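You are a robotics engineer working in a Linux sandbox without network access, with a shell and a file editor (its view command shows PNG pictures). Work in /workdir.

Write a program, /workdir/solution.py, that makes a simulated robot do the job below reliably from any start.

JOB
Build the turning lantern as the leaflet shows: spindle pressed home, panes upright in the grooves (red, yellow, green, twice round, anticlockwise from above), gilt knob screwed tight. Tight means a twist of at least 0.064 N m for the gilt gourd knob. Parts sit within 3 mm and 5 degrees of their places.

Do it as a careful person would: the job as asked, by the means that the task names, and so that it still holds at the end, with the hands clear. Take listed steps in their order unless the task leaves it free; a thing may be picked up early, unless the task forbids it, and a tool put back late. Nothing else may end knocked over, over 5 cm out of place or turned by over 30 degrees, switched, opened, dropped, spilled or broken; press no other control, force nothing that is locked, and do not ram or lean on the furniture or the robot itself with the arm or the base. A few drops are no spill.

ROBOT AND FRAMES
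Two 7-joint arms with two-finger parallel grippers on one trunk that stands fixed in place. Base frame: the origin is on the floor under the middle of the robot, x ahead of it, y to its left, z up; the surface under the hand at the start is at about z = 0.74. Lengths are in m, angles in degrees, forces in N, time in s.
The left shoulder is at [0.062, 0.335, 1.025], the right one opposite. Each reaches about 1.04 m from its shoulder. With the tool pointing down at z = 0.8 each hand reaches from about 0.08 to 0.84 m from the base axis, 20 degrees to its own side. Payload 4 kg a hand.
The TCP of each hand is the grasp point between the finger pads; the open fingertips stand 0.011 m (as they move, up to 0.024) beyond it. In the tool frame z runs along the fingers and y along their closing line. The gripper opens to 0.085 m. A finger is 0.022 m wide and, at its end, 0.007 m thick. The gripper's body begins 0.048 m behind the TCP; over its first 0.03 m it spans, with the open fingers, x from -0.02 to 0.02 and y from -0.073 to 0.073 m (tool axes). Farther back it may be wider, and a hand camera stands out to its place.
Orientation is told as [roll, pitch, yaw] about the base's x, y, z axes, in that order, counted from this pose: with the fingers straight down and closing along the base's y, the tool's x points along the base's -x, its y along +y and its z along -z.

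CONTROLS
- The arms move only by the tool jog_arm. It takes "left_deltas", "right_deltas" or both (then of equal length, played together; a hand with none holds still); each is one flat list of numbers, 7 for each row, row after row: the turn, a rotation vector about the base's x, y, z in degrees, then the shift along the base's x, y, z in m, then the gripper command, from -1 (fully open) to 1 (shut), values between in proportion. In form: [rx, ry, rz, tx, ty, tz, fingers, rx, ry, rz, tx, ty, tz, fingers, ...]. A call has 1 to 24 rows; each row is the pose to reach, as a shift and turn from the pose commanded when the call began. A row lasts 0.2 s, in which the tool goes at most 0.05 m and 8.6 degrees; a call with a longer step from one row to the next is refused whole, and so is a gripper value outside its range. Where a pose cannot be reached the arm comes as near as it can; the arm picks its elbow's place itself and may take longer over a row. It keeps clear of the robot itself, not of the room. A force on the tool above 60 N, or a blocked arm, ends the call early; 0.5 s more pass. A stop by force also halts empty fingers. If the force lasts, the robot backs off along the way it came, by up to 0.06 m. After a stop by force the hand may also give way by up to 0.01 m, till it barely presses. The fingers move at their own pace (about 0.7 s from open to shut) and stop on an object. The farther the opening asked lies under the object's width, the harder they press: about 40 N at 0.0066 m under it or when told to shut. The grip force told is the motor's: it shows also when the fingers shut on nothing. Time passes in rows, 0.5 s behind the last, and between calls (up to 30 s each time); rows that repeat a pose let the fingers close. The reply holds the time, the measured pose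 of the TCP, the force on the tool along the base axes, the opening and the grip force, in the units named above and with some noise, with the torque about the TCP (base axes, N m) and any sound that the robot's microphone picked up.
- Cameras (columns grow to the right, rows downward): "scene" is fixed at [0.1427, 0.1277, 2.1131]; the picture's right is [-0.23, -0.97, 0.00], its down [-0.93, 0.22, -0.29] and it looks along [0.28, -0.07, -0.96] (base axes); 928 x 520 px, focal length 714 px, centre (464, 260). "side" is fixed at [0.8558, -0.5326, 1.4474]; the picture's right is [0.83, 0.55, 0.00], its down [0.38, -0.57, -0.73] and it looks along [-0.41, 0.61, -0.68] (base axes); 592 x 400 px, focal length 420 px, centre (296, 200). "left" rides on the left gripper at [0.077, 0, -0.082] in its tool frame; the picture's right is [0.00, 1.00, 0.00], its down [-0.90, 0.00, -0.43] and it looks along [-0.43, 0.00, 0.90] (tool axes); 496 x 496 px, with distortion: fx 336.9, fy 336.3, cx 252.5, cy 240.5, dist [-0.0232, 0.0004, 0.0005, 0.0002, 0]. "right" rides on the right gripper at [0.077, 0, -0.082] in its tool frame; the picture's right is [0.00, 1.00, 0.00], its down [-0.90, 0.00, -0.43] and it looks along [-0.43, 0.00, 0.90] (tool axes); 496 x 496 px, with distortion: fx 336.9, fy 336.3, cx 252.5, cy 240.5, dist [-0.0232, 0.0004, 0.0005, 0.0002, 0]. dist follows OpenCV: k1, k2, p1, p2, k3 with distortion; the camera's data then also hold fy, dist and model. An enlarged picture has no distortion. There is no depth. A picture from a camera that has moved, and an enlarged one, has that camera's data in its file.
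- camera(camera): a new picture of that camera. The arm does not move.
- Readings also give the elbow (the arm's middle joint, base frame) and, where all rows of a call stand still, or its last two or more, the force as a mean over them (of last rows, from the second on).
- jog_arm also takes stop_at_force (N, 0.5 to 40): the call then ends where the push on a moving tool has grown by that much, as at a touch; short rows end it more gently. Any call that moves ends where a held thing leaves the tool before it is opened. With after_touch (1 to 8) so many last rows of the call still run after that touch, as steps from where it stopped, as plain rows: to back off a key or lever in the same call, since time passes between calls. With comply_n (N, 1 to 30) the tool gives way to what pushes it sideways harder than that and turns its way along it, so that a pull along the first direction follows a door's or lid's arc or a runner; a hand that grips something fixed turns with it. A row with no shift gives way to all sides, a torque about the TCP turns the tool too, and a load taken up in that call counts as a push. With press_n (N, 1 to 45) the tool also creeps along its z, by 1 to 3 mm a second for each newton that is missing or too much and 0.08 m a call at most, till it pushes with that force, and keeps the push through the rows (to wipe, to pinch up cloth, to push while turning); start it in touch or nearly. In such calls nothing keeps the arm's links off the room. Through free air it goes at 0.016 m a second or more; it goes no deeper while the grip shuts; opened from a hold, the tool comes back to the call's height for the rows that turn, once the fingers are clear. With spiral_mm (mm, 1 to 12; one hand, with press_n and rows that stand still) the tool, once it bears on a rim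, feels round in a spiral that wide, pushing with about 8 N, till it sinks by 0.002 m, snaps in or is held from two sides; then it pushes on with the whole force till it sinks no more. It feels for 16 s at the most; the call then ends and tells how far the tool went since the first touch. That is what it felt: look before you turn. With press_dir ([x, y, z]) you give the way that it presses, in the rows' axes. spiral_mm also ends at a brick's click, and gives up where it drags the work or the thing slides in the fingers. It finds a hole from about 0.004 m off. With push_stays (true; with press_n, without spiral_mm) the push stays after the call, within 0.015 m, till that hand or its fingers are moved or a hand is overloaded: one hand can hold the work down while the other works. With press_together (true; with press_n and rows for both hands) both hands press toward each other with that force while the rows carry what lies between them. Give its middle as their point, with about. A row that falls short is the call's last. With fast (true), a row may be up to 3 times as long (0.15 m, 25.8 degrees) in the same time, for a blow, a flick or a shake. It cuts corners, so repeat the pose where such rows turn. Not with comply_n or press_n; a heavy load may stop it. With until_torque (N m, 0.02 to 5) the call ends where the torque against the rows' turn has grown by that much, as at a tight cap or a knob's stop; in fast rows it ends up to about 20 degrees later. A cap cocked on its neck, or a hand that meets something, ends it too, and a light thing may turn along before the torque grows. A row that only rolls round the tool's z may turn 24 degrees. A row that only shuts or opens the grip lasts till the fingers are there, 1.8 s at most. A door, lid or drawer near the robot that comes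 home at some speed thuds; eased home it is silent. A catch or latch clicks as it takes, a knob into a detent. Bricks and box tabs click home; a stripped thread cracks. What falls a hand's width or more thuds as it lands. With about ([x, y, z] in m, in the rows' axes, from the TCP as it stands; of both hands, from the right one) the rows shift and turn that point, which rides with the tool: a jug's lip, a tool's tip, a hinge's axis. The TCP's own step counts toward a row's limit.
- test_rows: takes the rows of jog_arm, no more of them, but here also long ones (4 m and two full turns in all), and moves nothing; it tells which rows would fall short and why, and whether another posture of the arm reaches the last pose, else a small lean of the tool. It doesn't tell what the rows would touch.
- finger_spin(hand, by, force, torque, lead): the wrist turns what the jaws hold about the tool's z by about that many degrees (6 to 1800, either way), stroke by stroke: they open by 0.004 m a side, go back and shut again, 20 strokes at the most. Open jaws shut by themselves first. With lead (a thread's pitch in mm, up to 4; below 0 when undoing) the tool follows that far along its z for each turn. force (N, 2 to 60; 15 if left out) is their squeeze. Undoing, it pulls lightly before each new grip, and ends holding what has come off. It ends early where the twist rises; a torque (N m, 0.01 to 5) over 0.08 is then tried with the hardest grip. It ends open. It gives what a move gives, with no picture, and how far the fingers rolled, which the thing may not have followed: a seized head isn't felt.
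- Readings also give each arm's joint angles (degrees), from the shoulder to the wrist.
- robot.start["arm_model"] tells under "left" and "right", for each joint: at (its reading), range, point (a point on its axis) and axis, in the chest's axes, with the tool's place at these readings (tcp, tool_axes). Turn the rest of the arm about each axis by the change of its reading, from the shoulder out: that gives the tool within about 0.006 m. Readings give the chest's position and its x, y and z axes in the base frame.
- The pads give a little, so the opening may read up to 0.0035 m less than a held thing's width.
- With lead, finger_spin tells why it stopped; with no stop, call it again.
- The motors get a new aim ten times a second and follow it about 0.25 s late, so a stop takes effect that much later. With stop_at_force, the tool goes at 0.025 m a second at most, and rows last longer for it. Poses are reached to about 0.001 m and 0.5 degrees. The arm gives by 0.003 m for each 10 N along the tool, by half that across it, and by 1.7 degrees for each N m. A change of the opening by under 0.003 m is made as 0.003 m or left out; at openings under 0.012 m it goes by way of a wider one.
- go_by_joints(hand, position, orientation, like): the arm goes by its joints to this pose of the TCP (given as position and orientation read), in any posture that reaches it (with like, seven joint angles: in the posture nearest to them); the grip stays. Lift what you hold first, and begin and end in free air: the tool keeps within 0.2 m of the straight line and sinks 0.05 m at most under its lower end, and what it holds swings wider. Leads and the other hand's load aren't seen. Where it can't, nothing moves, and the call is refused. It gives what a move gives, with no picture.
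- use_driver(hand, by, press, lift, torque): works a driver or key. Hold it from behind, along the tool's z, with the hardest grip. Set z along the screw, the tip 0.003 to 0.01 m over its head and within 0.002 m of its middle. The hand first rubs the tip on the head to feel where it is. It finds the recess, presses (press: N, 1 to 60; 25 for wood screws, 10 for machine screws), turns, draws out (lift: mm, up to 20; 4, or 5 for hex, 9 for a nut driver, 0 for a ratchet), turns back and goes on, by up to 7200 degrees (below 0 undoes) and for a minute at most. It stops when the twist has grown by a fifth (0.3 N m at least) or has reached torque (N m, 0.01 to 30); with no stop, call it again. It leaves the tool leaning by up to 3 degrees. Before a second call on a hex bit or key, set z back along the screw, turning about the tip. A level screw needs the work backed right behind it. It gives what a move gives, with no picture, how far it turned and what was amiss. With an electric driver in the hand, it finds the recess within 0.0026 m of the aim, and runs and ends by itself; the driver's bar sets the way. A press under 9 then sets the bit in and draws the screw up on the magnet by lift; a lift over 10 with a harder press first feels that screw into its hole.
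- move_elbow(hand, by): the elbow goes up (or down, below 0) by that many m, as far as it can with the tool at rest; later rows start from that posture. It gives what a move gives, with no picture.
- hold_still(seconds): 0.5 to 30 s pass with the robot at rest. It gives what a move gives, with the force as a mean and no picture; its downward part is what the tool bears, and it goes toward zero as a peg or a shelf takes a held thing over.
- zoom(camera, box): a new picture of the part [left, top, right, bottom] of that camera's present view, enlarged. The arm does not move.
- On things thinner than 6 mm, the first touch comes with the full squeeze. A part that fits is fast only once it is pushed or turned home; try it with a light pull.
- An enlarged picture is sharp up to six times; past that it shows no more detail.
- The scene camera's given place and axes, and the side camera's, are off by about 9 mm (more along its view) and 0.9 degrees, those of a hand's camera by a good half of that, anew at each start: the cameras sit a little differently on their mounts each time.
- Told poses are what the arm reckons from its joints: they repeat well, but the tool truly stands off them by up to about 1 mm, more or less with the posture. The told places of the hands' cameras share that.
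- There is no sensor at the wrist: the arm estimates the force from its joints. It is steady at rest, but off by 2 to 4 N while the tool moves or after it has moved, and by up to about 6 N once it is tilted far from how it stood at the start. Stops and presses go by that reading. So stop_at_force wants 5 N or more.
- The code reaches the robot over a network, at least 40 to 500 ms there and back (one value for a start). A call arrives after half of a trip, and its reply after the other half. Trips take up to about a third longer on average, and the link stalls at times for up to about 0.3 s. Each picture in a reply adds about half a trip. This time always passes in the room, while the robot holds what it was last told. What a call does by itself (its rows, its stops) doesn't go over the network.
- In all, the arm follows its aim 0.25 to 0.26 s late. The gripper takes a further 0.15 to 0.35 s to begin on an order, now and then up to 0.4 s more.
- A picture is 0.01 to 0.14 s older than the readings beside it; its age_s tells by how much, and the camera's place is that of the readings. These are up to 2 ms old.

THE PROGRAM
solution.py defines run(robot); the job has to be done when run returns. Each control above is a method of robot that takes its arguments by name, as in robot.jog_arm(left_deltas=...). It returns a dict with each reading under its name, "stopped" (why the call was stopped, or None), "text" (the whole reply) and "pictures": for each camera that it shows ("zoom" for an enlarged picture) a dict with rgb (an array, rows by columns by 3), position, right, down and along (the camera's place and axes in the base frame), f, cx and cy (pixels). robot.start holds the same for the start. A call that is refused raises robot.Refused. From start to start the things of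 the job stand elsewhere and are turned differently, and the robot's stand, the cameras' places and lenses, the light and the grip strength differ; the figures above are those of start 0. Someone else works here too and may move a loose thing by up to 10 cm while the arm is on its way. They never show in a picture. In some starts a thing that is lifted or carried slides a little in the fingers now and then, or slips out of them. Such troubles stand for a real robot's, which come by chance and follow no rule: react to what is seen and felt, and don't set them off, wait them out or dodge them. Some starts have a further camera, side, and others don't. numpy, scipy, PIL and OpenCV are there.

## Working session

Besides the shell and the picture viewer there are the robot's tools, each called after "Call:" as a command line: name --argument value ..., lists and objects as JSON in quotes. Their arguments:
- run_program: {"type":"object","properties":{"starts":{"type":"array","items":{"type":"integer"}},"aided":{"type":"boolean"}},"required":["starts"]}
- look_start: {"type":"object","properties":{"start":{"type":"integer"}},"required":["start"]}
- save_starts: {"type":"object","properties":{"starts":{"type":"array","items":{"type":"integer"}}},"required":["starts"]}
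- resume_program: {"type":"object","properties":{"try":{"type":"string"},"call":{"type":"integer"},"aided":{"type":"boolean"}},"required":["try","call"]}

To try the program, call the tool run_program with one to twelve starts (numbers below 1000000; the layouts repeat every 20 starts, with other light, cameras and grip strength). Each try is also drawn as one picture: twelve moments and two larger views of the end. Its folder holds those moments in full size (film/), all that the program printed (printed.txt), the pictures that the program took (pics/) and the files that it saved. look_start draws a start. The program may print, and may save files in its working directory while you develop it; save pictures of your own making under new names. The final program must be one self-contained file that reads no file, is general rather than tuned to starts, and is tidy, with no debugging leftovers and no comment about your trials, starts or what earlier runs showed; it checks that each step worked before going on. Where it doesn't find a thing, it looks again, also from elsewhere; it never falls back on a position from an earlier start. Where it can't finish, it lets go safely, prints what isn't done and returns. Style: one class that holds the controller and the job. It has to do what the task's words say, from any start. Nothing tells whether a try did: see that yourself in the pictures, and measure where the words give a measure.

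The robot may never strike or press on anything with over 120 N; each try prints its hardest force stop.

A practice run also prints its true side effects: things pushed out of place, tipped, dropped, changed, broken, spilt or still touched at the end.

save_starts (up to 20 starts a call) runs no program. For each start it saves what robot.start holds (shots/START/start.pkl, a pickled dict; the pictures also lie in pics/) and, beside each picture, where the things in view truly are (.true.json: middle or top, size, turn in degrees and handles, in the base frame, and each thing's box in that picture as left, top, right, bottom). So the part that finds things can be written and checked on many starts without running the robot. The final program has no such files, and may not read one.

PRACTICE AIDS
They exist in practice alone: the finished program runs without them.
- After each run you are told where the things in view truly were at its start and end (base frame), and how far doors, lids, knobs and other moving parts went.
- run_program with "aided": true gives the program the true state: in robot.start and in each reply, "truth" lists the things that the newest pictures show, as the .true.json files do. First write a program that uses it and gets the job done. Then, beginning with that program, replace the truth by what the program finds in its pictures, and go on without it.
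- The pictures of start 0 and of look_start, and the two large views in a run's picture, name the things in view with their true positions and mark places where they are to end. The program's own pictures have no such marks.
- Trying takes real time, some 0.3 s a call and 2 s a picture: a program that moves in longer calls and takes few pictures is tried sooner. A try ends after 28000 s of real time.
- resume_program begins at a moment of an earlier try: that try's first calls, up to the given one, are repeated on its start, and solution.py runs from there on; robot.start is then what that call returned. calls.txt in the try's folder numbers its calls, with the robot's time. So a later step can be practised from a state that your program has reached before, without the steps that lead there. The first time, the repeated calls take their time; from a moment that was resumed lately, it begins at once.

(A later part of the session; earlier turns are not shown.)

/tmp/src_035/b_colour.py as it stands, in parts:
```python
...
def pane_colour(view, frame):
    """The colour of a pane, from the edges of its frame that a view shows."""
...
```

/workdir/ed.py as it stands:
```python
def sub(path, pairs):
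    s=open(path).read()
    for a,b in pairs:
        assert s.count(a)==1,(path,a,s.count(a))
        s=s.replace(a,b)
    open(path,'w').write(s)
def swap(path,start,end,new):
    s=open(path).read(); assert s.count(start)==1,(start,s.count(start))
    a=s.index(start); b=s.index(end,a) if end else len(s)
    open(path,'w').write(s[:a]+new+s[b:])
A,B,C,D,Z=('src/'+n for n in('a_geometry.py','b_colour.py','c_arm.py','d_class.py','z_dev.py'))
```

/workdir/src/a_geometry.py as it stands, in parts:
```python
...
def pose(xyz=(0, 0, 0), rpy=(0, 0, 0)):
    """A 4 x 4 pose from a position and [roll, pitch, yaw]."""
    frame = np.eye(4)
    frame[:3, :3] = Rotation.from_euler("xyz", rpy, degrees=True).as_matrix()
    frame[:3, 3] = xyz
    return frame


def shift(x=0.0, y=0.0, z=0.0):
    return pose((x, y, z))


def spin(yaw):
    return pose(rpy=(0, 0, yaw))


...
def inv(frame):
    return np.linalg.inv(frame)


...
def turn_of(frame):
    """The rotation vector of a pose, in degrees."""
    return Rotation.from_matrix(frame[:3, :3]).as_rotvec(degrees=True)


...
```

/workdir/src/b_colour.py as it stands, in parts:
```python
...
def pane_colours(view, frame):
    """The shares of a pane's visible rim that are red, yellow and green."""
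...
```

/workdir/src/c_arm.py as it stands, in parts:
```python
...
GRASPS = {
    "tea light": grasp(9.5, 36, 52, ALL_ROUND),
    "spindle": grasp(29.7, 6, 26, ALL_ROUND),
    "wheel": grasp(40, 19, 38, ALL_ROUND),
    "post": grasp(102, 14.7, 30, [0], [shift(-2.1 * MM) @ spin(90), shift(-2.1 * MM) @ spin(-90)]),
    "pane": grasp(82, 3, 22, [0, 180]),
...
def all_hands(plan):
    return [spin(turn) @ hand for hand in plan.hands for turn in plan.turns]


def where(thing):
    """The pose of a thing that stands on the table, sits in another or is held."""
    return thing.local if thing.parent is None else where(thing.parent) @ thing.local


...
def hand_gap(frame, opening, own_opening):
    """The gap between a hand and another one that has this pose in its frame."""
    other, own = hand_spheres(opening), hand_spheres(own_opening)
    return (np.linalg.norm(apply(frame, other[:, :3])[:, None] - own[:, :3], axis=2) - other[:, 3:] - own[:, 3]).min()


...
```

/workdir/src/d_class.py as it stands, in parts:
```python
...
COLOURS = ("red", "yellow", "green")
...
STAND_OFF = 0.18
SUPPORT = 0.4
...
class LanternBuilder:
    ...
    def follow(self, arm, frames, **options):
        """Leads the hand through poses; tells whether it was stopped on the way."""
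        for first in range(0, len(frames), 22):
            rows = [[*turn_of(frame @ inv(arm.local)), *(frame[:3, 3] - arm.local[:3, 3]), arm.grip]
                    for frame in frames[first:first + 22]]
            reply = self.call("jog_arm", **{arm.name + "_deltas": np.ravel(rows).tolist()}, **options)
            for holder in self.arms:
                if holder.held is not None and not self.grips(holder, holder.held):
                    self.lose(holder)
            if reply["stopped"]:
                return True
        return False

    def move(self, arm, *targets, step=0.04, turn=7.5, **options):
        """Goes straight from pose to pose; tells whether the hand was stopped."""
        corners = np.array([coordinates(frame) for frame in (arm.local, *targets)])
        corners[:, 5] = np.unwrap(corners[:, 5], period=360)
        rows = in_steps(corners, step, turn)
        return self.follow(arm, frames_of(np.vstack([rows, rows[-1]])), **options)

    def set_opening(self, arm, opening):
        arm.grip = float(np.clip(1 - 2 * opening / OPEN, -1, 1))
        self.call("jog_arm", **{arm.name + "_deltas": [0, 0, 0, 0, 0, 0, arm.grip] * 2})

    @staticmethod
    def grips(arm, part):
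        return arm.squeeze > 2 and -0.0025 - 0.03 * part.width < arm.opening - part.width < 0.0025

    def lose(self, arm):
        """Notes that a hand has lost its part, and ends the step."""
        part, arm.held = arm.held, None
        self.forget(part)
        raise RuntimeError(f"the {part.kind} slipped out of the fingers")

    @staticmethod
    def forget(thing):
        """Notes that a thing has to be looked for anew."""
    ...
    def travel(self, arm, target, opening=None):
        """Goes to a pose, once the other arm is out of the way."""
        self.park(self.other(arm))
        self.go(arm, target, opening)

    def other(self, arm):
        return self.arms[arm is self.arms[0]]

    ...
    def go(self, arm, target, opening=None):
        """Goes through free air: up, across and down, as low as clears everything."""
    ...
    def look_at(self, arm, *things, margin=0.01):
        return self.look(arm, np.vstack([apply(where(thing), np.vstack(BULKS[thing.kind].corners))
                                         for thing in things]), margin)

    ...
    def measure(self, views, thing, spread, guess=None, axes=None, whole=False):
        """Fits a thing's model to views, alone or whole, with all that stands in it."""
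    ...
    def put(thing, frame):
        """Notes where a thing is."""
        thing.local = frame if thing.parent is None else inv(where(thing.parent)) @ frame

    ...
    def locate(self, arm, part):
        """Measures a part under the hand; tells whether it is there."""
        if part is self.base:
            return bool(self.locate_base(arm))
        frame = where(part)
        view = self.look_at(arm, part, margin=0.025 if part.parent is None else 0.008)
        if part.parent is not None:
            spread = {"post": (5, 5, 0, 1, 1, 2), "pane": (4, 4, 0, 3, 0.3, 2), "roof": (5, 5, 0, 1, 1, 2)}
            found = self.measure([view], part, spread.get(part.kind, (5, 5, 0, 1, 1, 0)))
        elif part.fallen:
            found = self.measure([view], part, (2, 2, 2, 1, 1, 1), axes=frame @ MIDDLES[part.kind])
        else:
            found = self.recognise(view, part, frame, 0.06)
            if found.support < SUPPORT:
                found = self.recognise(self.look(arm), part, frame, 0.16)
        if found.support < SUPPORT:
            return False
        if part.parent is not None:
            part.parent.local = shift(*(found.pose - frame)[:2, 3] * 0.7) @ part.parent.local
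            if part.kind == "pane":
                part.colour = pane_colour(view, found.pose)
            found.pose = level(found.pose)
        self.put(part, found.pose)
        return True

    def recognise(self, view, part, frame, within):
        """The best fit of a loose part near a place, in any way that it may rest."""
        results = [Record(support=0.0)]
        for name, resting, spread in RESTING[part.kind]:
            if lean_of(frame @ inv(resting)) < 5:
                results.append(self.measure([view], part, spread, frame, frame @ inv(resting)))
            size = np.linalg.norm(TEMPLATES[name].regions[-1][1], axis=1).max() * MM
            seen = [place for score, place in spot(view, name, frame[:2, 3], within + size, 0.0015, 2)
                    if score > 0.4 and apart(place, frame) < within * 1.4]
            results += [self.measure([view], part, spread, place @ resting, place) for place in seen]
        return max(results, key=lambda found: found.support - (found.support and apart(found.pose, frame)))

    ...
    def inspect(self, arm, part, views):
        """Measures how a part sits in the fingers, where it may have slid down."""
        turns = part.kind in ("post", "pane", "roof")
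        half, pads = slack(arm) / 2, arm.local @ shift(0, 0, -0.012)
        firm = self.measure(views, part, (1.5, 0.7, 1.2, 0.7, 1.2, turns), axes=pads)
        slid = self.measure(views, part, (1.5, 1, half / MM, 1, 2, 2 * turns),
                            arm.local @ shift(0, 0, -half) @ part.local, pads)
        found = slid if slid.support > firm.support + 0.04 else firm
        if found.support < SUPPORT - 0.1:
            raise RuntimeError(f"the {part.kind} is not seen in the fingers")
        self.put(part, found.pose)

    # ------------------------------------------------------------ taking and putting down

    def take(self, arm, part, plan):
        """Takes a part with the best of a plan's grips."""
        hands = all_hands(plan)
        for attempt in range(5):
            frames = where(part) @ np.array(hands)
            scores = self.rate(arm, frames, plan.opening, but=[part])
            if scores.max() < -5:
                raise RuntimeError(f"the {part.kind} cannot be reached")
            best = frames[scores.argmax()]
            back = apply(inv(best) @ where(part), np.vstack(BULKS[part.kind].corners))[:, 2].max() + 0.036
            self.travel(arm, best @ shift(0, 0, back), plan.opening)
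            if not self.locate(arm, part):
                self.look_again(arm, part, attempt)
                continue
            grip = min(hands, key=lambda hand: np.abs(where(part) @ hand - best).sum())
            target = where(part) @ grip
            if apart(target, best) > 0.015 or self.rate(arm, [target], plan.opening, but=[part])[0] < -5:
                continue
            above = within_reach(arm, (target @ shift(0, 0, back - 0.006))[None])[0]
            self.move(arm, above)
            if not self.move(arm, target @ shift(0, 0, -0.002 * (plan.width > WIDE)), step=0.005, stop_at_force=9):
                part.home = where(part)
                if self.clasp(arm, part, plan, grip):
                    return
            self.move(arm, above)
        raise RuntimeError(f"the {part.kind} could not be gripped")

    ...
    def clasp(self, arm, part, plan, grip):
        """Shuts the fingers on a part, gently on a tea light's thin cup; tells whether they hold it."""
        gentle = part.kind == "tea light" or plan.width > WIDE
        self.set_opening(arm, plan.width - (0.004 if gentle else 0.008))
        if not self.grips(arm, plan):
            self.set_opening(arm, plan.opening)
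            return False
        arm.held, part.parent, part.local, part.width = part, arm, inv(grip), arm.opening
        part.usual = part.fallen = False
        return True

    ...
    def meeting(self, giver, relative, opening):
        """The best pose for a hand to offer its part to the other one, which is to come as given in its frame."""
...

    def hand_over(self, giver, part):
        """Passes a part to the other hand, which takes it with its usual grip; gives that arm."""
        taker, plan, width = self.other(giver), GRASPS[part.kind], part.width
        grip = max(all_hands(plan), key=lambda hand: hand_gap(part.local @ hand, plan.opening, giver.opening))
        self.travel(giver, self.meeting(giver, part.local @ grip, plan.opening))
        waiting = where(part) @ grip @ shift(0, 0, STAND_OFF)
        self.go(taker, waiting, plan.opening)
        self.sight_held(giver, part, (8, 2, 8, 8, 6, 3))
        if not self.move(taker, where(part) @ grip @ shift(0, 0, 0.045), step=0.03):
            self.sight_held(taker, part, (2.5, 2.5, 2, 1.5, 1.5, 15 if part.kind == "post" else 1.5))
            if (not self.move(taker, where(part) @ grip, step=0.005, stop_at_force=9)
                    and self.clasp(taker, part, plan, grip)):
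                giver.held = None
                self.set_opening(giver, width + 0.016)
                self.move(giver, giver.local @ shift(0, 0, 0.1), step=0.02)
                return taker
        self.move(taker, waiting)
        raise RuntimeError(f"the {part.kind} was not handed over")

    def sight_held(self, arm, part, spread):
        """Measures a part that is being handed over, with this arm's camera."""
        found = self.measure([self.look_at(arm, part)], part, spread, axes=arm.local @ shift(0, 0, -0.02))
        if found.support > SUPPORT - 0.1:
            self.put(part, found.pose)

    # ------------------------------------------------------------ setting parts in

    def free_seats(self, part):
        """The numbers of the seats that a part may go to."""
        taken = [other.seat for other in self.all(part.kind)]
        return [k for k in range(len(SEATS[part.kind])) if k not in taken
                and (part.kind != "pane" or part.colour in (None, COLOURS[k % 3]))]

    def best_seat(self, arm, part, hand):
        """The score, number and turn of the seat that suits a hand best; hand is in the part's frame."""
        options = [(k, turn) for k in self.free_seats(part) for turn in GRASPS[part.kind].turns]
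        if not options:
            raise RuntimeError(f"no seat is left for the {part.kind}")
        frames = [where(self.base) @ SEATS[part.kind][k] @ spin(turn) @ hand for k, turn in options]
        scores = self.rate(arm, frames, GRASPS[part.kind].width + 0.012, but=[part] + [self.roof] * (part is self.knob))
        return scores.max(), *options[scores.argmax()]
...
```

```bash
cd /workdir; python3 - <<'E'
from ed import *
sub(D,[
('''    @staticmethod
    def grips(arm, part):
        return arm.squeeze > 2 and -0.0025 - 0.03 * part.width < arm.opening - part.width < 0.0025
''','''    @staticmethod
    def grips(arm, part, width):
        """Whether a hand holds a part that it took at this width; it may have rolled onto its narrow side."""
        return arm.squeeze > 2 and 0.97 * GRASPS[part.kind].width - 0.0025 < arm.opening < width + 0.0025
'''),
("not self.grips(holder, holder.held):","not self.grips(holder, holder.held, holder.held.width):"),
('''        self.set_opening(arm, plan.width - (0.004 if gentle else 0.008))
        if not self.grips(arm, plan):
''','''        self.set_opening(arm, plan.width - 0.004 if gentle else GRASPS[part.kind].width - 0.008)
        if not self.grips(arm, part, plan.width):
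'''),
('''        if part.parent is not None:
            spread = {"post": (5, 5, 0, 1, 1, 2), "pane": (4, 4, 0, 3, 0.3, 2), "roof": (5, 5, 0, 1, 1, 2)}
            found = self.measure([view], part, spread.get(part.kind, (5, 5, 0, 1, 1, 0)))
''','''        if part.parent is not None and part.kind == "pane":
            found = self.read_pane(view, part)
        elif part.parent is not None:
            found = self.measure([view], part, (5, 5, 0, 1, 1, 2 * (part.kind in ("post", "roof"))))
'''),
('''            if part.kind == "pane":
                part.colour = pane_colour(view, found.pose)
''',''),
('''    def recognise(self, view, part, frame, within):
''','''    def read_pane(self, view, pane):
        """The best fit of a pane that may lean in its slot; notes its colour, which has to show plainly."""
        found = max((self.measure([view], pane, (4, 4, 0, 2, 0.3, 2), where(pane) @ pose(rpy=(lean, 0, 0)))
                     for lean in (0, -3, 3)), key=lambda found: found.support + pane_colours(view, found.pose).max())
        shares = pane_colours(view, found.pose)
        if found.support < SUPPORT or shares.max() < 0.6:
            return Record(support=0.0)
        pane.colour = COLOURS[shares.argmax()]
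        return found

    def recognise(self, view, part, frame, within):
'''),
('''        found = slid if slid.support > firm.support + 0.04 else firm
        if found.support < SUPPORT - 0.1:
            raise RuntimeError(f"the {part.kind} is not seen in the fingers")
        self.put(part, found.pose)
''','''        found = slid if slid.support > firm.support + 0.04 else firm
        if found.support < SUPPORT + 0.1:
            moved = self.search_held(arm, views, part)
            found = moved if moved.support > found.support + 0.1 else found
        if found.support < SUPPORT - 0.1:
            raise RuntimeError(f"the {part.kind} is not seen in the fingers")
        self.put(part, found.pose)

    def search_held(self, arm, views, part):
        """The best fit of a held part that may have moved far in the fingers; a post may have rolled."""
        rolls, marks = (range(-100, 101, 20), bead_redness) if part.kind == "post" else ([0], lambda *_: 0)
        pads = arm.local @ shift(0, 0, -0.02)
        return max((self.measure(views, part, (8, 2, 8, 9, 8, 6), where(part) @ spin(roll), pads) for roll in rolls),
                   key=lambda found: found.support + marks(views, found.pose, []))
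'''),
('''                part.home = where(part)
                if self.clasp(arm, part, plan, grip):
''','''                part.home = arm.local @ inv(grip)
                if self.clasp(arm, part, plan, grip):
''') if False else ("XXXX","") ,
][:-1])
swap(D,'    def hand_over(self, giver, part):','    # ------------------------------------------------------------ setting parts in','''    def hand_over(self, giver, part):
        """Passes a part to the other hand, which takes it with its usual grip; gives that arm."""
        taker, plan, width = self.other(giver), GRASPS[part.kind], part.width
        self.sight_offered(giver, part)
        for _ in range(4):
            grip = max(all_hands(plan), key=lambda hand: hand_gap(part.local @ hand, plan.opening, giver.opening))
            self.travel(giver, self.meeting(giver, part.local @ grip, plan.opening))
            waiting = where(part) @ grip @ shift(0, 0, STAND_OFF)
            self.go(taker, waiting, plan.opening)
            if self.receive(taker, part, grip):
                giver.held = None
                self.set_opening(giver, width + 0.016)
                self.move(giver, giver.local @ shift(0, 0, 0.1), step=0.02)
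                return taker
            self.move(taker, taker.local @ shift(0, 0, 0.045), waiting)
            self.sight_offered(giver, part)
        raise RuntimeError(f"the {part.kind} was not handed over")

    def sight_offered(self, giver, part):
        """Measures a part that is to be handed over, with the camera of the hand that holds it."""
        found = self.search_held(giver, [self.look_at(giver, part, margin=0.015)], part)
        if found.support > SUPPORT:
            self.put(part, found.pose)

    def receive(self, taker, part, grip):
        """Takes a part that the other hand offers, if that is seen and lies still; tells whether it did."""
        giver = self.other(taker)
        opening = giver.opening
        self.sight_offered(giver, part)
        if (np.linalg.norm(turn_of(inv(taker.local) @ where(part) @ grip)) > 20
                or self.move(taker, where(part) @ grip @ shift(0, 0, 0.045), step=0.03)):
            return False
        found = self.measure([self.look_at(taker, part)], part, (3, 3, 2, 2, 2, 15 if part.kind == "post" else 2),
                             axes=taker.local @ shift(0, 0, -0.02))
        if found.support < SUPPORT - 0.05:
            return False
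        self.put(part, found.pose)
        return (not self.move(taker, where(part) @ grip, step=0.005, stop_at_force=9)
                and abs(giver.opening - opening) < 0.0012 and self.clasp(taker, part, GRASPS[part.kind], grip))

''')
E
grep -n 'home' src/d_class.py; grep -n 'pane_colour\b\|sight_held' src/*.py
```

```text
44:                                  exact=False, fallen=False, last=None, wrong=[], home=None, width=None, usual=False))
524:                part.home = where(part)
613:            self.set_at(arm, part.home, None)
661:        self.put(handle, handle.home)
952:        """Sets the spindle in its bush and presses it home; tells whether it went in."""
```

```bash
cd /workdir && ls && wc -l src/* && cat mk.sh res.sh lg.sh sm.sh
```

```text
cal1.py
cal2.py
dev.py
dr.sh
e1.py
ed.py
endv.py
final_042.py
lay.py
ld.py
lg.sh
lib0.py
m0_cam.npy
m0_tcp.npy
m0_tcpp.npy
m0_tcpr.npy
m0r_cam.npy
m0r_tcp.npy
mk.sh
ml.npy
mont.py
mr.npy
pics
post_fit.pkl
post_fit2.pkl
res.sh
runs
shots
sm.sh
solution.py
src
src_old
start0
sv.py
t.py
t1.py
t2.py
t3.py
t4.py
t5.py
t6.py
t_cal.py
t_ev.py
t_id.py
t_j3.py
t_pc.py
t_pc2.py
t_pc3.py
t_pd.py
t_roll.py
t_roll2.py
t_sq.py
t_st.py
t_tea.py
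t_tea2.py
t_tea3.py
v
vt.py
x_body.txt
x_lim.py
x_lim2.py
x_p.py
x_res.py
x_skip.py
   467 src/a_geometry.py
   288 src/b_colour.py
   205 src/c_arm.py
  1125 src/d_class.py
   111 src/z_dev.py
  2196 total
#!/bin/sh
# mk.sh [extra.py] : dev build;  mk.sh final : clean build
cd /workdir
if [ "$1" = final ]; then cat src/[a-d]_*.py > solution.py; else cat src/[a-d]_*.py src/z_dev.py $1 > solution.py; fi
python3 -c "import ast;ast.parse(open('solution.py').read())" && wc -l solution.py
#!/bin/sh
# res.sh RUN CALL 'python body using b' : dev build that resumes from a saved state
cd /workdir
python3 - "$1" "$2" "${3:-b.build_rest()}" <<'P'
import sys,base64,zlib,glob
run,call,body=sys.argv[1:4]
d=glob.glob(f'runs/{run}*')[0]
blob=base64.b85encode(zlib.compress(open(f'{d}/state{int(call):04d}.pkl','rb').read())).decode()
open('x_res.py','w').write(f'''
def DEV_MAIN(b):
    import base64,zlib
    robot=b.robot; b.__dict__.update(pickle.loads(zlib.decompress(base64.b85decode({blob!r})))); b.robot=robot; upgrade(b)
'''+''.join('    '+l+'\n' for l in body.split('\n')))
P
./mk.sh x_res.py
#!/bin/sh
# lg.sh RUNDIR-suffix FROM TO : log lines for calls FROM..TO
awk -v a=$2 -v b=$3 '{ if ($1 ~ /^[0-9]+$/) n=$1; if (n>=a && n<=b && NF) print }' runs/$1/printed.txt | cut -c1-${4:-190}
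#!/bin/sh
for d in runs/$1_*; do echo "== $d seated $(grep -a -c ' SEATED' $d/printed.txt) $(grep -a 'ALL-DONE' $d/printed.txt)"; awk '{ if ($1 ~ /^[0-9]+$/) n=$1; if ($0 ~ /TROUBLE|Stopped|Error|thud|crack/) print ($1 ~ /^[0-9]+$/ ? "" : n": ")$0 }' $d/printed.txt | cut -c1-${2:-150} | tail -12; done
```

```bash
cd /workdir && sed -n 1,520p src/d_class.py
```

```text
# ---------------------------------------------------------------- the controller and the job

STEPS = ("tea light", "spindle", "wheel", "post", "pane", "roof", "knob")
COLOURS = ("red", "yellow", "green")
LOOSE = ("leaflet", "base", "roof", "post rack", "pane rack", "wheel") + ("tea light",) * 3 + ("knob",)
# How high over its seat a part is held for a look, and how high it may first touch (mm).
HOVER = {"tea light": (32, 7), "spindle": (30, 14), "wheel": (62, 14), "post": (35, 21),
         "pane": (134, 112), "roof": (30, 15), "knob": (25, 11)}
OPEN = 0.085
WIDE = 0.06  # A grip wider than this takes a pane by its edges: gently, and with the fingertips well down.
STAND_OFF = 0.18
SUPPORT = 0.4
STUD_FOOT = 0.044
TIGHT = 0.12
TRIES = 7
TROUBLES = (RuntimeError, ValueError, TypeError, IndexError)


class LanternBuilder:
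    """Moves the arms, keeps track of the things on the table and builds the lantern."""

    def __init__(self, robot):
        self.robot = robot
        self.arms = [Record(name=name, side=side, shoulder=np.array([0.062, 0.335 * side, 1.025]),
                            mount=CAMERA, parent=None, grip=-1.0, held=None, tint=None,
                            park=pose((0.46, 0.40 * side, 1.10), (0, 0, -90 * side)))
                     for name, side in (("left", 1), ("right", -1))]
        self.things = []
        for kind in LOOSE:
            self.add(kind)
        self.base, self.roof, self.knob = (self.all(kind)[0] for kind in ("base", "roof", "knob"))
        for kind, rack, slots in (("spindle", "post rack", [SPINDLE_SLOT]), ("post", "post rack", POST_SLOTS),
                                  ("pane", "pane rack", PANE_SLOTS)):
            for slot in slots:
                self.add(kind, self.all(rack)[0], slot)
        self.table = self.site = None
        self.read(robot.start)

    def add(self, kind, rack=None, slot=None):
        """A thing's pose (local) is told in its parent's frame: a rack's, the lantern's, a hand's or none."""
        self.things.append(Record(kind=kind, parent=rack, local=slot, rack=rack, slot=slot, seat=None, colour=None,
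                                  exact=False, fallen=False, last=None, wrong=[], home=None, width=None, usual=False))

    def all(self, kind):
        return [thing for thing in self.things if thing.kind == kind]

    def standing(self, *but):
        """The things whose places are known and that no hand holds, but for some."""
        left_out = {id(thing) for thing in but} | {id(arm.held) for arm in self.arms}
        return [thing for thing in self.things if id(thing) not in left_out and thing.local is not None
                and (thing.parent is None or thing.parent.local is not None)]

    # ------------------------------------------------------------ moving

    def read(self, reply):
        """Notes the arms' readings."""
        for arm in self.arms:
            if arm.name + "_position" in reply:
                arm.local = pose(reply[arm.name + "_position"], reply[arm.name + "_orientation"])
                arm.opening = reply[arm.name + "_opening"]
                arm.squeeze = reply[arm.name + "_gripper_force"]
                arm.joints = reply[arm.name + "_joint angles"]

    def call(self, control, **arguments):
        """Works one of the robot's controls; gives its reply."""
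        try:
            reply = getattr(self.robot, control)(**arguments)
        except self.robot.Refused as refusal:
            raise RuntimeError(f"{control} was refused: {refusal}") from None
        self.read(reply)
        return reply

    def follow(self, arm, frames, **options):
        """Leads the hand through poses; tells whether it was stopped on the way."""
        for first in range(0, len(frames), 22):
            rows = [[*turn_of(frame @ inv(arm.local)), *(frame[:3, 3] - arm.local[:3, 3]), arm.grip]
                    for frame in frames[first:first + 22]]
            reply = self.call("jog_arm", **{arm.name + "_deltas": np.ravel(rows).tolist()}, **options)
            for holder in self.arms:
                if holder.held is not None and not self.grips(holder, holder.held, holder.held.width):
                    self.lose(holder)
            if reply["stopped"]:
                return True
        return False

    def move(self, arm, *targets, step=0.04, turn=7.5, **options):
        """Goes straight from pose to pose; tells whether the hand was stopped."""
        corners = np.array([coordinates(frame) for frame in (arm.local, *targets)])
        corners[:, 5] = np.unwrap(corners[:, 5], period=360)
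        rows = in_steps(corners, step, turn)
        return self.follow(arm, frames_of(np.vstack([rows, rows[-1]])), **options)

    def set_opening(self, arm, opening):
        arm.grip = float(np.clip(1 - 2 * opening / OPEN, -1, 1))
        self.call("jog_arm", **{arm.name + "_deltas": [0, 0, 0, 0, 0, 0, arm.grip] * 2})

    @staticmethod
    def grips(arm, part, width):
        """Whether a hand holds a part that it took at this width; it may have rolled onto its narrow side."""
        return arm.squeeze > 2 and 0.97 * GRASPS[part.kind].width - 0.0025 < arm.opening < width + 0.0025

    def lose(self, arm):
        """Notes that a hand has lost its part, and ends the step."""
        part, arm.held = arm.held, None
        self.forget(part)
        raise RuntimeError(f"the {part.kind} slipped out of the fingers")

    @staticmethod
    def forget(thing):
        """Notes that a thing has to be looked for anew."""
        thing.last, thing.parent, thing.local, thing.fallen = where(thing), None, None, False

    def clearance(self, frames, opening, holder=None, but=()):
        """For each pose, the least gap between a hand, with what it holds, and the things about."""
        spheres = hand_spheres(opening)
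        heights = placed(frames, spheres[:, :3])[..., 2] - spheres[:, 3] - TABLE
        above_table = np.where((spheres[:, 3] < 0.01) & (heights > 0), 1, heights)
        if holder is not None and holder.held is not None:
            points = apply(holder.held.local, part_points(holder.held.kind))
            points = np.vstack([points, points - max(slack(holder) - 0.015, 0) * UP])
            spheres = np.vstack([spheres, np.column_stack([points, np.zeros(len(points))])])
        points = placed(frames, spheres[:, :3])
        near = [thing for thing in self.standing(*but) if thing.kind == "leaflet"
                or np.linalg.norm(frames[:, :2, 3] - where(thing)[:2, 3], axis=1).min() < 0.35]
        return np.minimum(gaps(points, spheres[:, 3], near), above_table.min(1))

    def rate(self, arm, frames, opening, but=()):
        """How good each pose is for an arm: about 1 at best, far below 0 if it cannot be had."""
        frames = np.array(frames)
        stretch, bend, roll = posture(arm, frames)
        gap = self.clearance(frames, opening, but=but)
        wrist = frames[:, :3, 3] + WRIST * frames[:, :3, 2]
        score = (np.minimum(gap, 0.016) / 0.016 - 0.4 * ramp(stretch, 0.64, REACH) - 0.5 * ramp(bend, 30, 12)
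                 - 3 * ramp(wrist[:, 0], 0.27, 0.17) - 3 * ramp(-arm.side * wrist[:, 1], 0.2, 0.35)
                 - np.maximum(np.abs(roll) - 125, 0) ** 2 / 45 ** 2 - np.abs(roll + arm.side * arm.joints[6]) / 900)
        return score - 10 * (gap < 0.001) - 10 * ((stretch > REACH + 0.004) | (stretch < 0.27)
                                                  | (bend > 113) | (bend < 12))

    def travel(self, arm, target, opening=None):
        """Goes to a pose, once the other arm is out of the way."""
        self.park(self.other(arm))
        self.go(arm, target, opening)

    def other(self, arm):
        return self.arms[arm is self.arms[0]]

    def park(self, arm):
        if np.abs(arm.local - arm.park).max() > 0.02:
            self.go(arm, arm.park, None if arm.held else OPEN)

    def go(self, arm, target, opening=None):
        """Goes through free air: up, across and down, as low as clears everything."""
        start, goal = coordinates(arm.local), way_to(arm, target)[0]
        spans = {arm.opening, opening or arm.opening}
        options = []
        for height in [0, *np.arange(max(start[2], goal[2]), 1.21, 0.015)]:
            above = [np.where(np.arange(6) == 2, max(height, row[2]), row) for row in (start, goal)]
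            path = within_reach(arm, frames_of(in_steps(above, 0.012, 10)))
            gap = min(self.clearance(path, span, arm).min() for span in spans)
            options.append((min(gap, 0.018), -height, above))
            if gap >= 0.018:
                break
        above = max(options, key=lambda option: option[:2])[2]
        rows = [in_steps(leg, 0.045) for leg in ((start, above[0]), above, (above[1], goal))
                if np.abs(leg[1] - leg[0]).max() > 1e-4] or [goal[None]]
        rows = np.vstack([np.vstack([leg, leg[-1]]) for leg in rows] + [goal])
        if opening is not None:
            arm.grip = 1 - 2 * opening / OPEN
        rows[:, :2] = within_reach(arm, frames_of(rows))[:, :2, 3]
        frames = frames_of(in_steps([start, *rows], 0.047, 8))
        if self.follow(arm, frames):
            raise RuntimeError(f"the {arm.name} arm was stopped on its way")
        miss = inv(frames[-1]) @ arm.local
        if np.linalg.norm(miss[:3, 3]) > 0.01 or np.linalg.norm(turn_of(miss)) > 4:
            raise RuntimeError(f"the {arm.name} arm fell short")

    # ------------------------------------------------------------ looking

    def look(self, arm, points=None, margin=0.0):
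        """An enlarged picture of some points, or of all that the hand's camera sees."""
        frame = arm.local @ arm.mount
        low, size = np.zeros(2), 496
        if points is not None:
            points = np.reshape(points, (-1, 3))
            pixels = project(Record(frame=frame, f=337, centre=np.array([252.5, 240.5])), points)
            pad = 337 * margin / np.linalg.norm(points.mean(0) - frame[:3, 3]) + 6
            first, last = np.clip(pixels.min(0) - pad, 0, 496), np.clip(pixels.max(0) + pad, 0, 496)
            size = int(np.clip((last - first).max(), 84, 496))
            low = np.clip((first + last - size) / 2, 0, 496 - size)
        box_px = [int(low[0]), int(low[1]), int(low[0]) + size, int(low[1]) + size]
        picture = self.call("zoom", camera=arm.name, box=box_px)["pictures"]["zoom"]
        view = Record(rgb=picture["rgb"], frame=frame, f=picture["f"], hand=arm.local, cache={},
                      centre=np.array([picture["cx"], picture["cy"]]), covers=[(fingers(arm.opening), arm.local)])
        view.tint = table_tint(view, arm.tint)
        if arm.tint is None:
            arm.tint = view.tint
        return view

    def look_at(self, arm, *things, margin=0.01):
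        return self.look(arm, np.vstack([apply(where(thing), np.vstack(BULKS[thing.kind].corners))
                                         for thing in things]), margin)

    def overview(self):
        """A picture from the scene camera."""
        picture = self.call("camera", camera="scene")["pictures"]["scene"]
        frame = pose(picture["position"])
        frame[:3, :3] = Rotation.from_matrix(np.transpose([picture[k] for k in ("right", "down", "along")])).as_matrix()
        view = Record(rgb=picture["rgb"], frame=frame, f=picture["f"], cache={}, covers=[],
                      centre=np.array([picture["cx"], picture["cy"]]))
        view.tint = table_tint(view)
        return view

    def inside(self, thing):
        return [part for part in self.things if part.parent is thing]

    def measure(self, views, thing, spread, guess=None, axes=None, whole=False):
        """Fits a thing's model to views, alone or whole, with all that stands in it."""
        guess = where(thing) if guess is None else guess
        shape = joined([(SHAPES[thing.kind], np.eye(4))]
                       + [(SHAPES[part.kind], part.local) for part in self.inside(thing) if whole])
        about = self.standing(thing) + [arm.held for arm in self.arms if arm.held and arm.held is not thing]
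        others = [(SHAPES[other.kind], where(other)) for other in about
                  if apart(where(other), guess) < 0.2 and other.kind != "leaflet"
                  and not (whole and other.parent is thing)]
        return fit(views, shape, guess, spread, axes, others)

    @staticmethod
    def put(thing, frame):
        """Notes where a thing is."""
        thing.local = frame if thing.parent is None else inv(where(thing.parent)) @ frame

    def nearest_arm(self, place):
        return min(self.arms, key=lambda arm: np.linalg.norm(place - arm.shoulder))

    def hover(self, arm, centre, offset, rolls=range(-120, 121, 30)):
        """Brings the open hand over a place, leaning if that is far off, with the best of some rolls.

        With no roll the hand's camera is on the far side.
        """
        for lean in (0, 15, 30, 45):
            upright = pose(centre, (0, lean, bearing(centre, arm.shoulder)))
            hands = np.array([upright @ spin(roll) @ shift(*offset) for roll in rolls])
            hand = hands[self.rate(arm, within_reach(arm, hands), OPEN).argmax()]
            if apart(hand, within_reach(arm, hand[None])[0]) < 0.08:
                break
        while self.clearance(within_reach(arm, hand[None]), OPEN)[0] < 0.03 and hand[2, 3] < 1.1:
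            hand = shift(-0.01, 0, 0.01) @ hand
        self.travel(arm, hand, OPEN)

    def survey(self):
        """Finds roughly the loose things whose places are not known, with both arms out of the way."""
        for arm in self.arms:
            self.park(arm)
        scene = self.overview()
        if self.base.exact:
            score, seen = spot(scene, "base", where(self.base)[:2, 3], 0.17, count=1)[0]
            if score > 0.5 and apart(seen, where(self.base)) < 0.04:
                scene.frame[:2, 3] += where(self.base)[:2, 3] - seen[:2, 3]
        self.table = table_outline(scene)
        wanted = [thing for thing in self.things if thing.kind in LOOSE and thing.local is None]
        views = [scene] + [self.look(arm) for arm in self.arms]
        sightings = [(score, frame, kind) for kind in sorted({thing.kind for thing in wanted}) for view in views
                     for score, frame in spot(view, kind, step=0.003 if kind in GRASPS else 0.005, count=5)]
        self.assign(wanted, sightings, 0.66)
        for arm, x, y in [(arm, x, y) for x, y in ((0.33, 0.2), (0.56, 0.2), (0.5, 0.52)) for arm in self.arms]:
            missing = sorted({thing.kind for thing in wanted if thing.local is None})
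            if missing:
                self.travel(arm, pose((x, y * arm.side, 1.1), (0, 0, -50 * arm.side)), OPEN)
                view = self.look(arm)
                sightings += [(score, frame, kind) for kind in missing for score, frame in spot(view, kind, count=5)]
                self.assign(wanted, sightings, 0.66)
        self.assign(wanted, sightings, 0.4)

    def assign(self, wanted, sightings, least):
        """Gives things the best sightings that do not lie in other things; places tried in vain count less."""
        for thing in wanted:
            thing.local, thing.exact = None, False
        vain = [(thing.kind, place) for thing in self.things for place in thing.wrong]
        sightings = [(score - 0.25 * sum(name == kind and apart(frame, place) < 0.025 for name, place in vain),
                      frame, kind) for score, frame, kind in sightings]
        for score, frame, kind in sorted(sightings, key=lambda item: -item[0]):
            thing = next((thing for thing in wanted if thing.kind == kind and thing.local is None), None)
            if thing is not None and score >= least:
                points = apply(frame, TEMPLATES[kind].regions[0][1] * (0.6 * MM, 0.6 * MM, 0) + (0, 0, 0.01))
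                if gaps(np.vstack([points, points.mean(0)])[None], 0, self.standing())[0] > 0:
                    thing.local = frame

    def find_base(self, view, spread):
        """Fits the base to a view without knowing how it is turned."""
        guess = spot(view, "base", where(self.base)[:2, 3], 0.22, 0.002, 1)[0][1]
        return max((self.measure([view], self.base, spread, guess @ spin(yaw)) for yaw in (0, 60)),
                   key=lambda found: found.support)

    def calibrate(self, arm):
        """Finds how the hand's camera sits on its mount, from views of the base."""
        stands = ((-110, 0.0, 0.19), (-110, 0.07, 0.25), (-30, -0.05, 0.19), (40, 0.0, 0.26), (110, 0.04, 0.19))
        shots = []
        for roll, aside, height in stands[::-arm.side]:
            self.hover(arm, where(self.base)[:3, 3], (0, aside, height), [roll])
            view = self.look_at(arm, self.base, margin=0.03)
            found = self.find_base(view, (12, 12, 26, 1.2, 1.2, 4))
            if found.support > SUPPORT:
                self.put(self.base, grounded(found.pose))
                shots.append((view, found.pose))
        return len(shots) >= 4 and self.solve_mount(arm, shots)

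    def solve_mount(self, arm, shots):
        """The mount and the base's place that explain all views; tells whether they agree."""
        base, pairs = where(self.base), []
        for view, frame in shots:
            frame = frame @ spin(120 * round((yaw_of(base) - yaw_of(frame)) / 120))
            pairs.append((view, matches(view, frame, outline(view, SHAPES["base"], frame), 2.0)))

        def unpack(values):
            return (CAMERA @ twist(values[:6] * (MM, MM, MM, 1, 1, 1)),
                    base @ twist([values[6] * MM, values[7] * MM, 0, 0, 0, values[8]]))

        def errors(values):
            mount, frame = unpack(values)
            for view, _ in pairs:
                view.frame = view.hand @ mount
            return [misfit(view, frame, match) * np.sqrt(match.weight) for view, match in pairs]

        values = np.zeros(9)
        for scale in (10, 1):
            values = least_squares(lambda v: np.concatenate(errors(v)), values, loss="soft_l1", f_scale=scale).x
        if max(np.percentile(np.abs(error), 70) for error in errors(values)) > 1.0:
            return False
        arm.mount, self.base.local = unpack(values)
        return True

    def locate_rack(self, arm, rack):
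        """Measures a rack with what stands in it; gives the view."""
        frame = where(rack)
        self.hover(arm, frame[:3, 3], (-0.03, 0, 0.27))
        view = self.look_at(arm, rack, *self.inside(rack), margin=0.03)
        guesses = [frame] + [seen for _, seen in spot(view, rack.kind, frame[:2, 3], 0.22, count=1)]
        found = max((self.measure([view], rack, (18, 18, 0, 0, 0, 6), guess, whole=True) for guess in guesses),
                    key=lambda result: result.support)
        if found.support < 0.25:
            self.miss(rack)
        rack.local, rack.exact = found.pose, True
        return view

    def miss(self, thing):
        """Notes that a thing is not where it was thought to be."""
        if thing.seat is None and thing is not self.base:
            thing.wrong.append(where(thing))
            self.forget(thing)
        raise RuntimeError(f"the {thing.kind} is not where it was seen")

    def locate_base(self, arm):
        """Measures the base under the hand; gives the view."""
        view = self.look_at(arm, self.base, *[arm.held] * (arm.held is not None))
        found = self.measure([view], self.base, (4, 4, 0, 0, 0, 2), whole=self.roof.seat is not None)
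        for height in (0, 0.08):
            if found.support < SUPPORT - 0.1 * (height > 0):
                self.move(arm, within_reach(arm, raised(arm.local, height)[None])[0])
                view = self.look(arm)
                moved = self.find_base(view, (6, 6, 0, 0, 0, 4))
                moved.pose = moved.pose @ spin(120 * round((yaw_of(where(self.base)) - yaw_of(moved.pose)) / 120))
                found = max(found, moved, key=lambda result: result.support)
        if found.support < SUPPORT - 0.1:
            self.miss(self.base)
        self.put(self.base, found.pose)
        return view

    def locate(self, arm, part):
        """Measures a part under the hand; tells whether it is there."""
        if part is self.base:
            return bool(self.locate_base(arm))
        frame = where(part)
        view = self.look_at(arm, part, margin=0.025 if part.parent is None else 0.008)
        if part.parent is not None and part.kind == "pane":
            found = self.read_pane(view, part)
        elif part.parent is not None:
            found = self.measure([view], part, (5, 5, 0, 1, 1, 2 * (part.kind in ("post", "roof"))))
        elif part.fallen:
            found = self.measure([view], part, (2, 2, 2, 1, 1, 1), axes=frame @ MIDDLES[part.kind])
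        else:
            found = self.recognise(view, part, frame, 0.06)
            if found.support < SUPPORT:
                found = self.recognise(self.look(arm), part, frame, 0.16)
        if found.support < SUPPORT:
            return False
        if part.parent is not None:
            part.parent.local = shift(*(found.pose - frame)[:2, 3] * 0.7) @ part.parent.local
            found.pose = level(found.pose)
        self.put(part, found.pose)
        return True

    def read_pane(self, view, pane):
        """The best fit of a pane that may lean in its slot; notes its colour, which has to show plainly."""
        found = max((self.measure([view], pane, (4, 4, 0, 2, 0.3, 2), where(pane) @ pose(rpy=(lean, 0, 0)))
                     for lean in (0, -3, 3)), key=lambda found: found.support + pane_colours(view, found.pose).max())
        shares = pane_colours(view, found.pose)
        if found.support < SUPPORT or shares.max() < 0.6:
            return Record(support=0.0)
        pane.colour = COLOURS[shares.argmax()]
        return found

    def recognise(self, view, part, frame, within):
        """The best fit of a loose part near a place, in any way that it may rest."""
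        results = [Record(support=0.0)]
        for name, resting, spread in RESTING[part.kind]:
            if lean_of(frame @ inv(resting)) < 5:
                results.append(self.measure([view], part, spread, frame, frame @ inv(resting)))
            size = np.linalg.norm(TEMPLATES[name].regions[-1][1], axis=1).max() * MM
            seen = [place for score, place in spot(view, name, frame[:2, 3], within + size, 0.0015, 2)
                    if score > 0.4 and apart(place, frame) < within * 1.4]
            results += [self.measure([view], part, spread, place @ resting, place) for place in seen]
        return max(results, key=lambda found: found.support - (found.support and apart(found.pose, frame)))

    def visit(self, part):
        """Has a close look at a loose part from above; tells whether it is there."""
        arm = self.nearest_arm(where(part)[:3, 3])
        self.hover(arm, where(part)[:3, 3], (-0.01, 0, 0.16))
        return self.locate(arm, part)

    def seek(self, thing):
        """Finds a thing whose place is not known: near where it last was, and then all over the table."""
        if thing.kind in STEPS and thing.last is not None:
            if self.find_resting(thing) or self.find_fallen(thing, thing.last[:2, 3]):
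                return
        if thing.rack is None:
            self.survey()
        places = [(x, y) for y in (-0.45, -0.15, 0.15, 0.45) for x in (0.35, 0.62) if thing.kind in STEPS]
        if thing.local is None and not any(self.find_fallen(thing, place) for place in places):
            raise RuntimeError(f"the {thing.kind} is not found")

    def find_resting(self, part):
        """Looks for a lost part in its slot, or on the table near where it last was; tells whether it is there."""
        if part.rack is None:
            part.local = pose((*part.last[:2, 3], TABLE))
            if not self.visit(part):
                part.local = None
        else:
            view = self.locate_rack(self.nearest_arm(where(part.rack)[:3, 3]), part.rack)
            if self.measure([view], part, (1, 1, 0, 1, 1, 1), where(part.rack) @ part.slot).support > SUPPORT + 0.1:
                part.parent, part.local = part.rack, part.slot
        return part.local is not None

    def find_fallen(self, part, place):
        """Looks from four sides for a part that may lie anyhow near a place; tells whether it is there."""
        points = np.vstack([ground(place, 0.2, 0.006, height) for height in np.arange(0.002, 0.17, 0.008)])
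        votes = np.where(self.on_table(points, 0), TABLE - points[..., 2], -9.0)
        centre, views = np.array([*place, TABLE + 0.03]), []
        arm = self.nearest_arm(centre)
        for roll in (120, 45, -45, -120)[::arm.side]:
            self.hover(arm, centre, (-0.05, 0, 0.22), [roll])
            views.append(self.look(arm))
            evidence(views[-1], part.kind, self.standing(), self.table)
            votes += sampled(views[-1], cv2.blur(views[-1].evidence, (7, 7)), points)
            seeds = points.reshape(-1, 3)[np.argsort(-votes, axis=None)[:200]]
            if votes.max() > 0.7:
                centre[:2] = np.median(seeds[:50, :2], axis=0)
            elif len(views) > 1:
                return False
        frame, share = cover(views, SHAPES[part.kind], seeds)
        if share > 0.15:
            views.insert(0, self.look(arm, apply(frame, np.vstack(BULKS[part.kind].corners)), 0.01))
            found = self.identify(views, part, frame)
            if found.support > SUPPORT:
                part.local, part.fallen = found.pose, True
        return part.fallen

    def identify(self, views, part, frame):
        """The best fit of a part among the poses that look much like one: end for end, and a post rolled over."""
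        middle = MIDDLES[part.kind]
        others = [(SHAPES[thing.kind], where(thing)) for thing in self.standing()]
        marks = {"pane": band_contrast, "post": bead_redness}.get(part.kind, lambda *_: 0)
        rolls, spread = (range(0, 360, 30), (6, 6, 16, 8, 8, 15)) if part.kind == "post" else ([0], (6, 6, 12, 7, 7, 7))
        guesses = [frame @ middle @ pose(rpy=(0, flip, 0)) @ spin(roll) for flip in (0, 180) for roll in rolls]
        return max((self.measure(views, part, spread, guess @ inv(middle), guess) for guess in guesses),
                   key=lambda found: found.support + marks(views, found.pose, others))

    def inspect(self, arm, part, views):
        """Measures how a part sits in the fingers, where it may have slid down."""
        turns = part.kind in ("post", "pane", "roof")
        half, pads = slack(arm) / 2, arm.local @ shift(0, 0, -0.012)
        firm = self.measure(views, part, (1.5, 0.7, 1.2, 0.7, 1.2, turns), axes=pads)
        slid = self.measure(views, part, (1.5, 1, half / MM, 1, 2, 2 * turns),
                            arm.local @ shift(0, 0, -half) @ part.local, pads)
        found = slid if slid.support > firm.support + 0.04 else firm
        if found.support < SUPPORT + 0.1:
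            moved = self.search_held(arm, views, part)
            found = moved if moved.support > found.support + 0.1 else found
        if found.support < SUPPORT - 0.1:
            raise RuntimeError(f"the {part.kind} is not seen in the fingers")
        self.put(part, found.pose)

    def search_held(self, arm, views, part):
        """The best fit of a held part that may have moved far in the fingers; a post may have rolled."""
        rolls, marks = (range(-100, 101, 20), bead_redness) if part.kind == "post" else ([0], lambda *_: 0)
        pads = arm.local @ shift(0, 0, -0.02)
        return max((self.measure(views, part, (8, 2, 8, 9, 8, 6), where(part) @ spin(roll), pads) for roll in rolls),
                   key=lambda found: found.support + marks(views, found.pose, []))

    # ------------------------------------------------------------ taking and putting down

    def take(self, arm, part, plan):
        """Takes a part with the best of a plan's grips."""
        hands = all_hands(plan)
        for attempt in range(5):
            frames = where(part) @ np.array(hands)
            scores = self.rate(arm, frames, plan.opening, but=[part])
            if scores.max() < -5:
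                raise RuntimeError(f"the {part.kind} cannot be reached")
            best = frames[scores.argmax()]
            back = apply(inv(best) @ where(part), np.vstack(BULKS[part.kind].corners))[:, 2].max() + 0.036
            self.travel(arm, best @ shift(0, 0, back), plan.opening)
            if not self.locate(arm, part):
                self.look_again(arm, part, attempt)
                continue
            grip = min(hands, key=lambda hand: np.abs(where(part) @ hand - best).sum())
            target = where(part) @ grip
            if apart(target, best) > 0.015 or self.rate(arm, [target], plan.opening, but=[part])[0] < -5:
                continue
```

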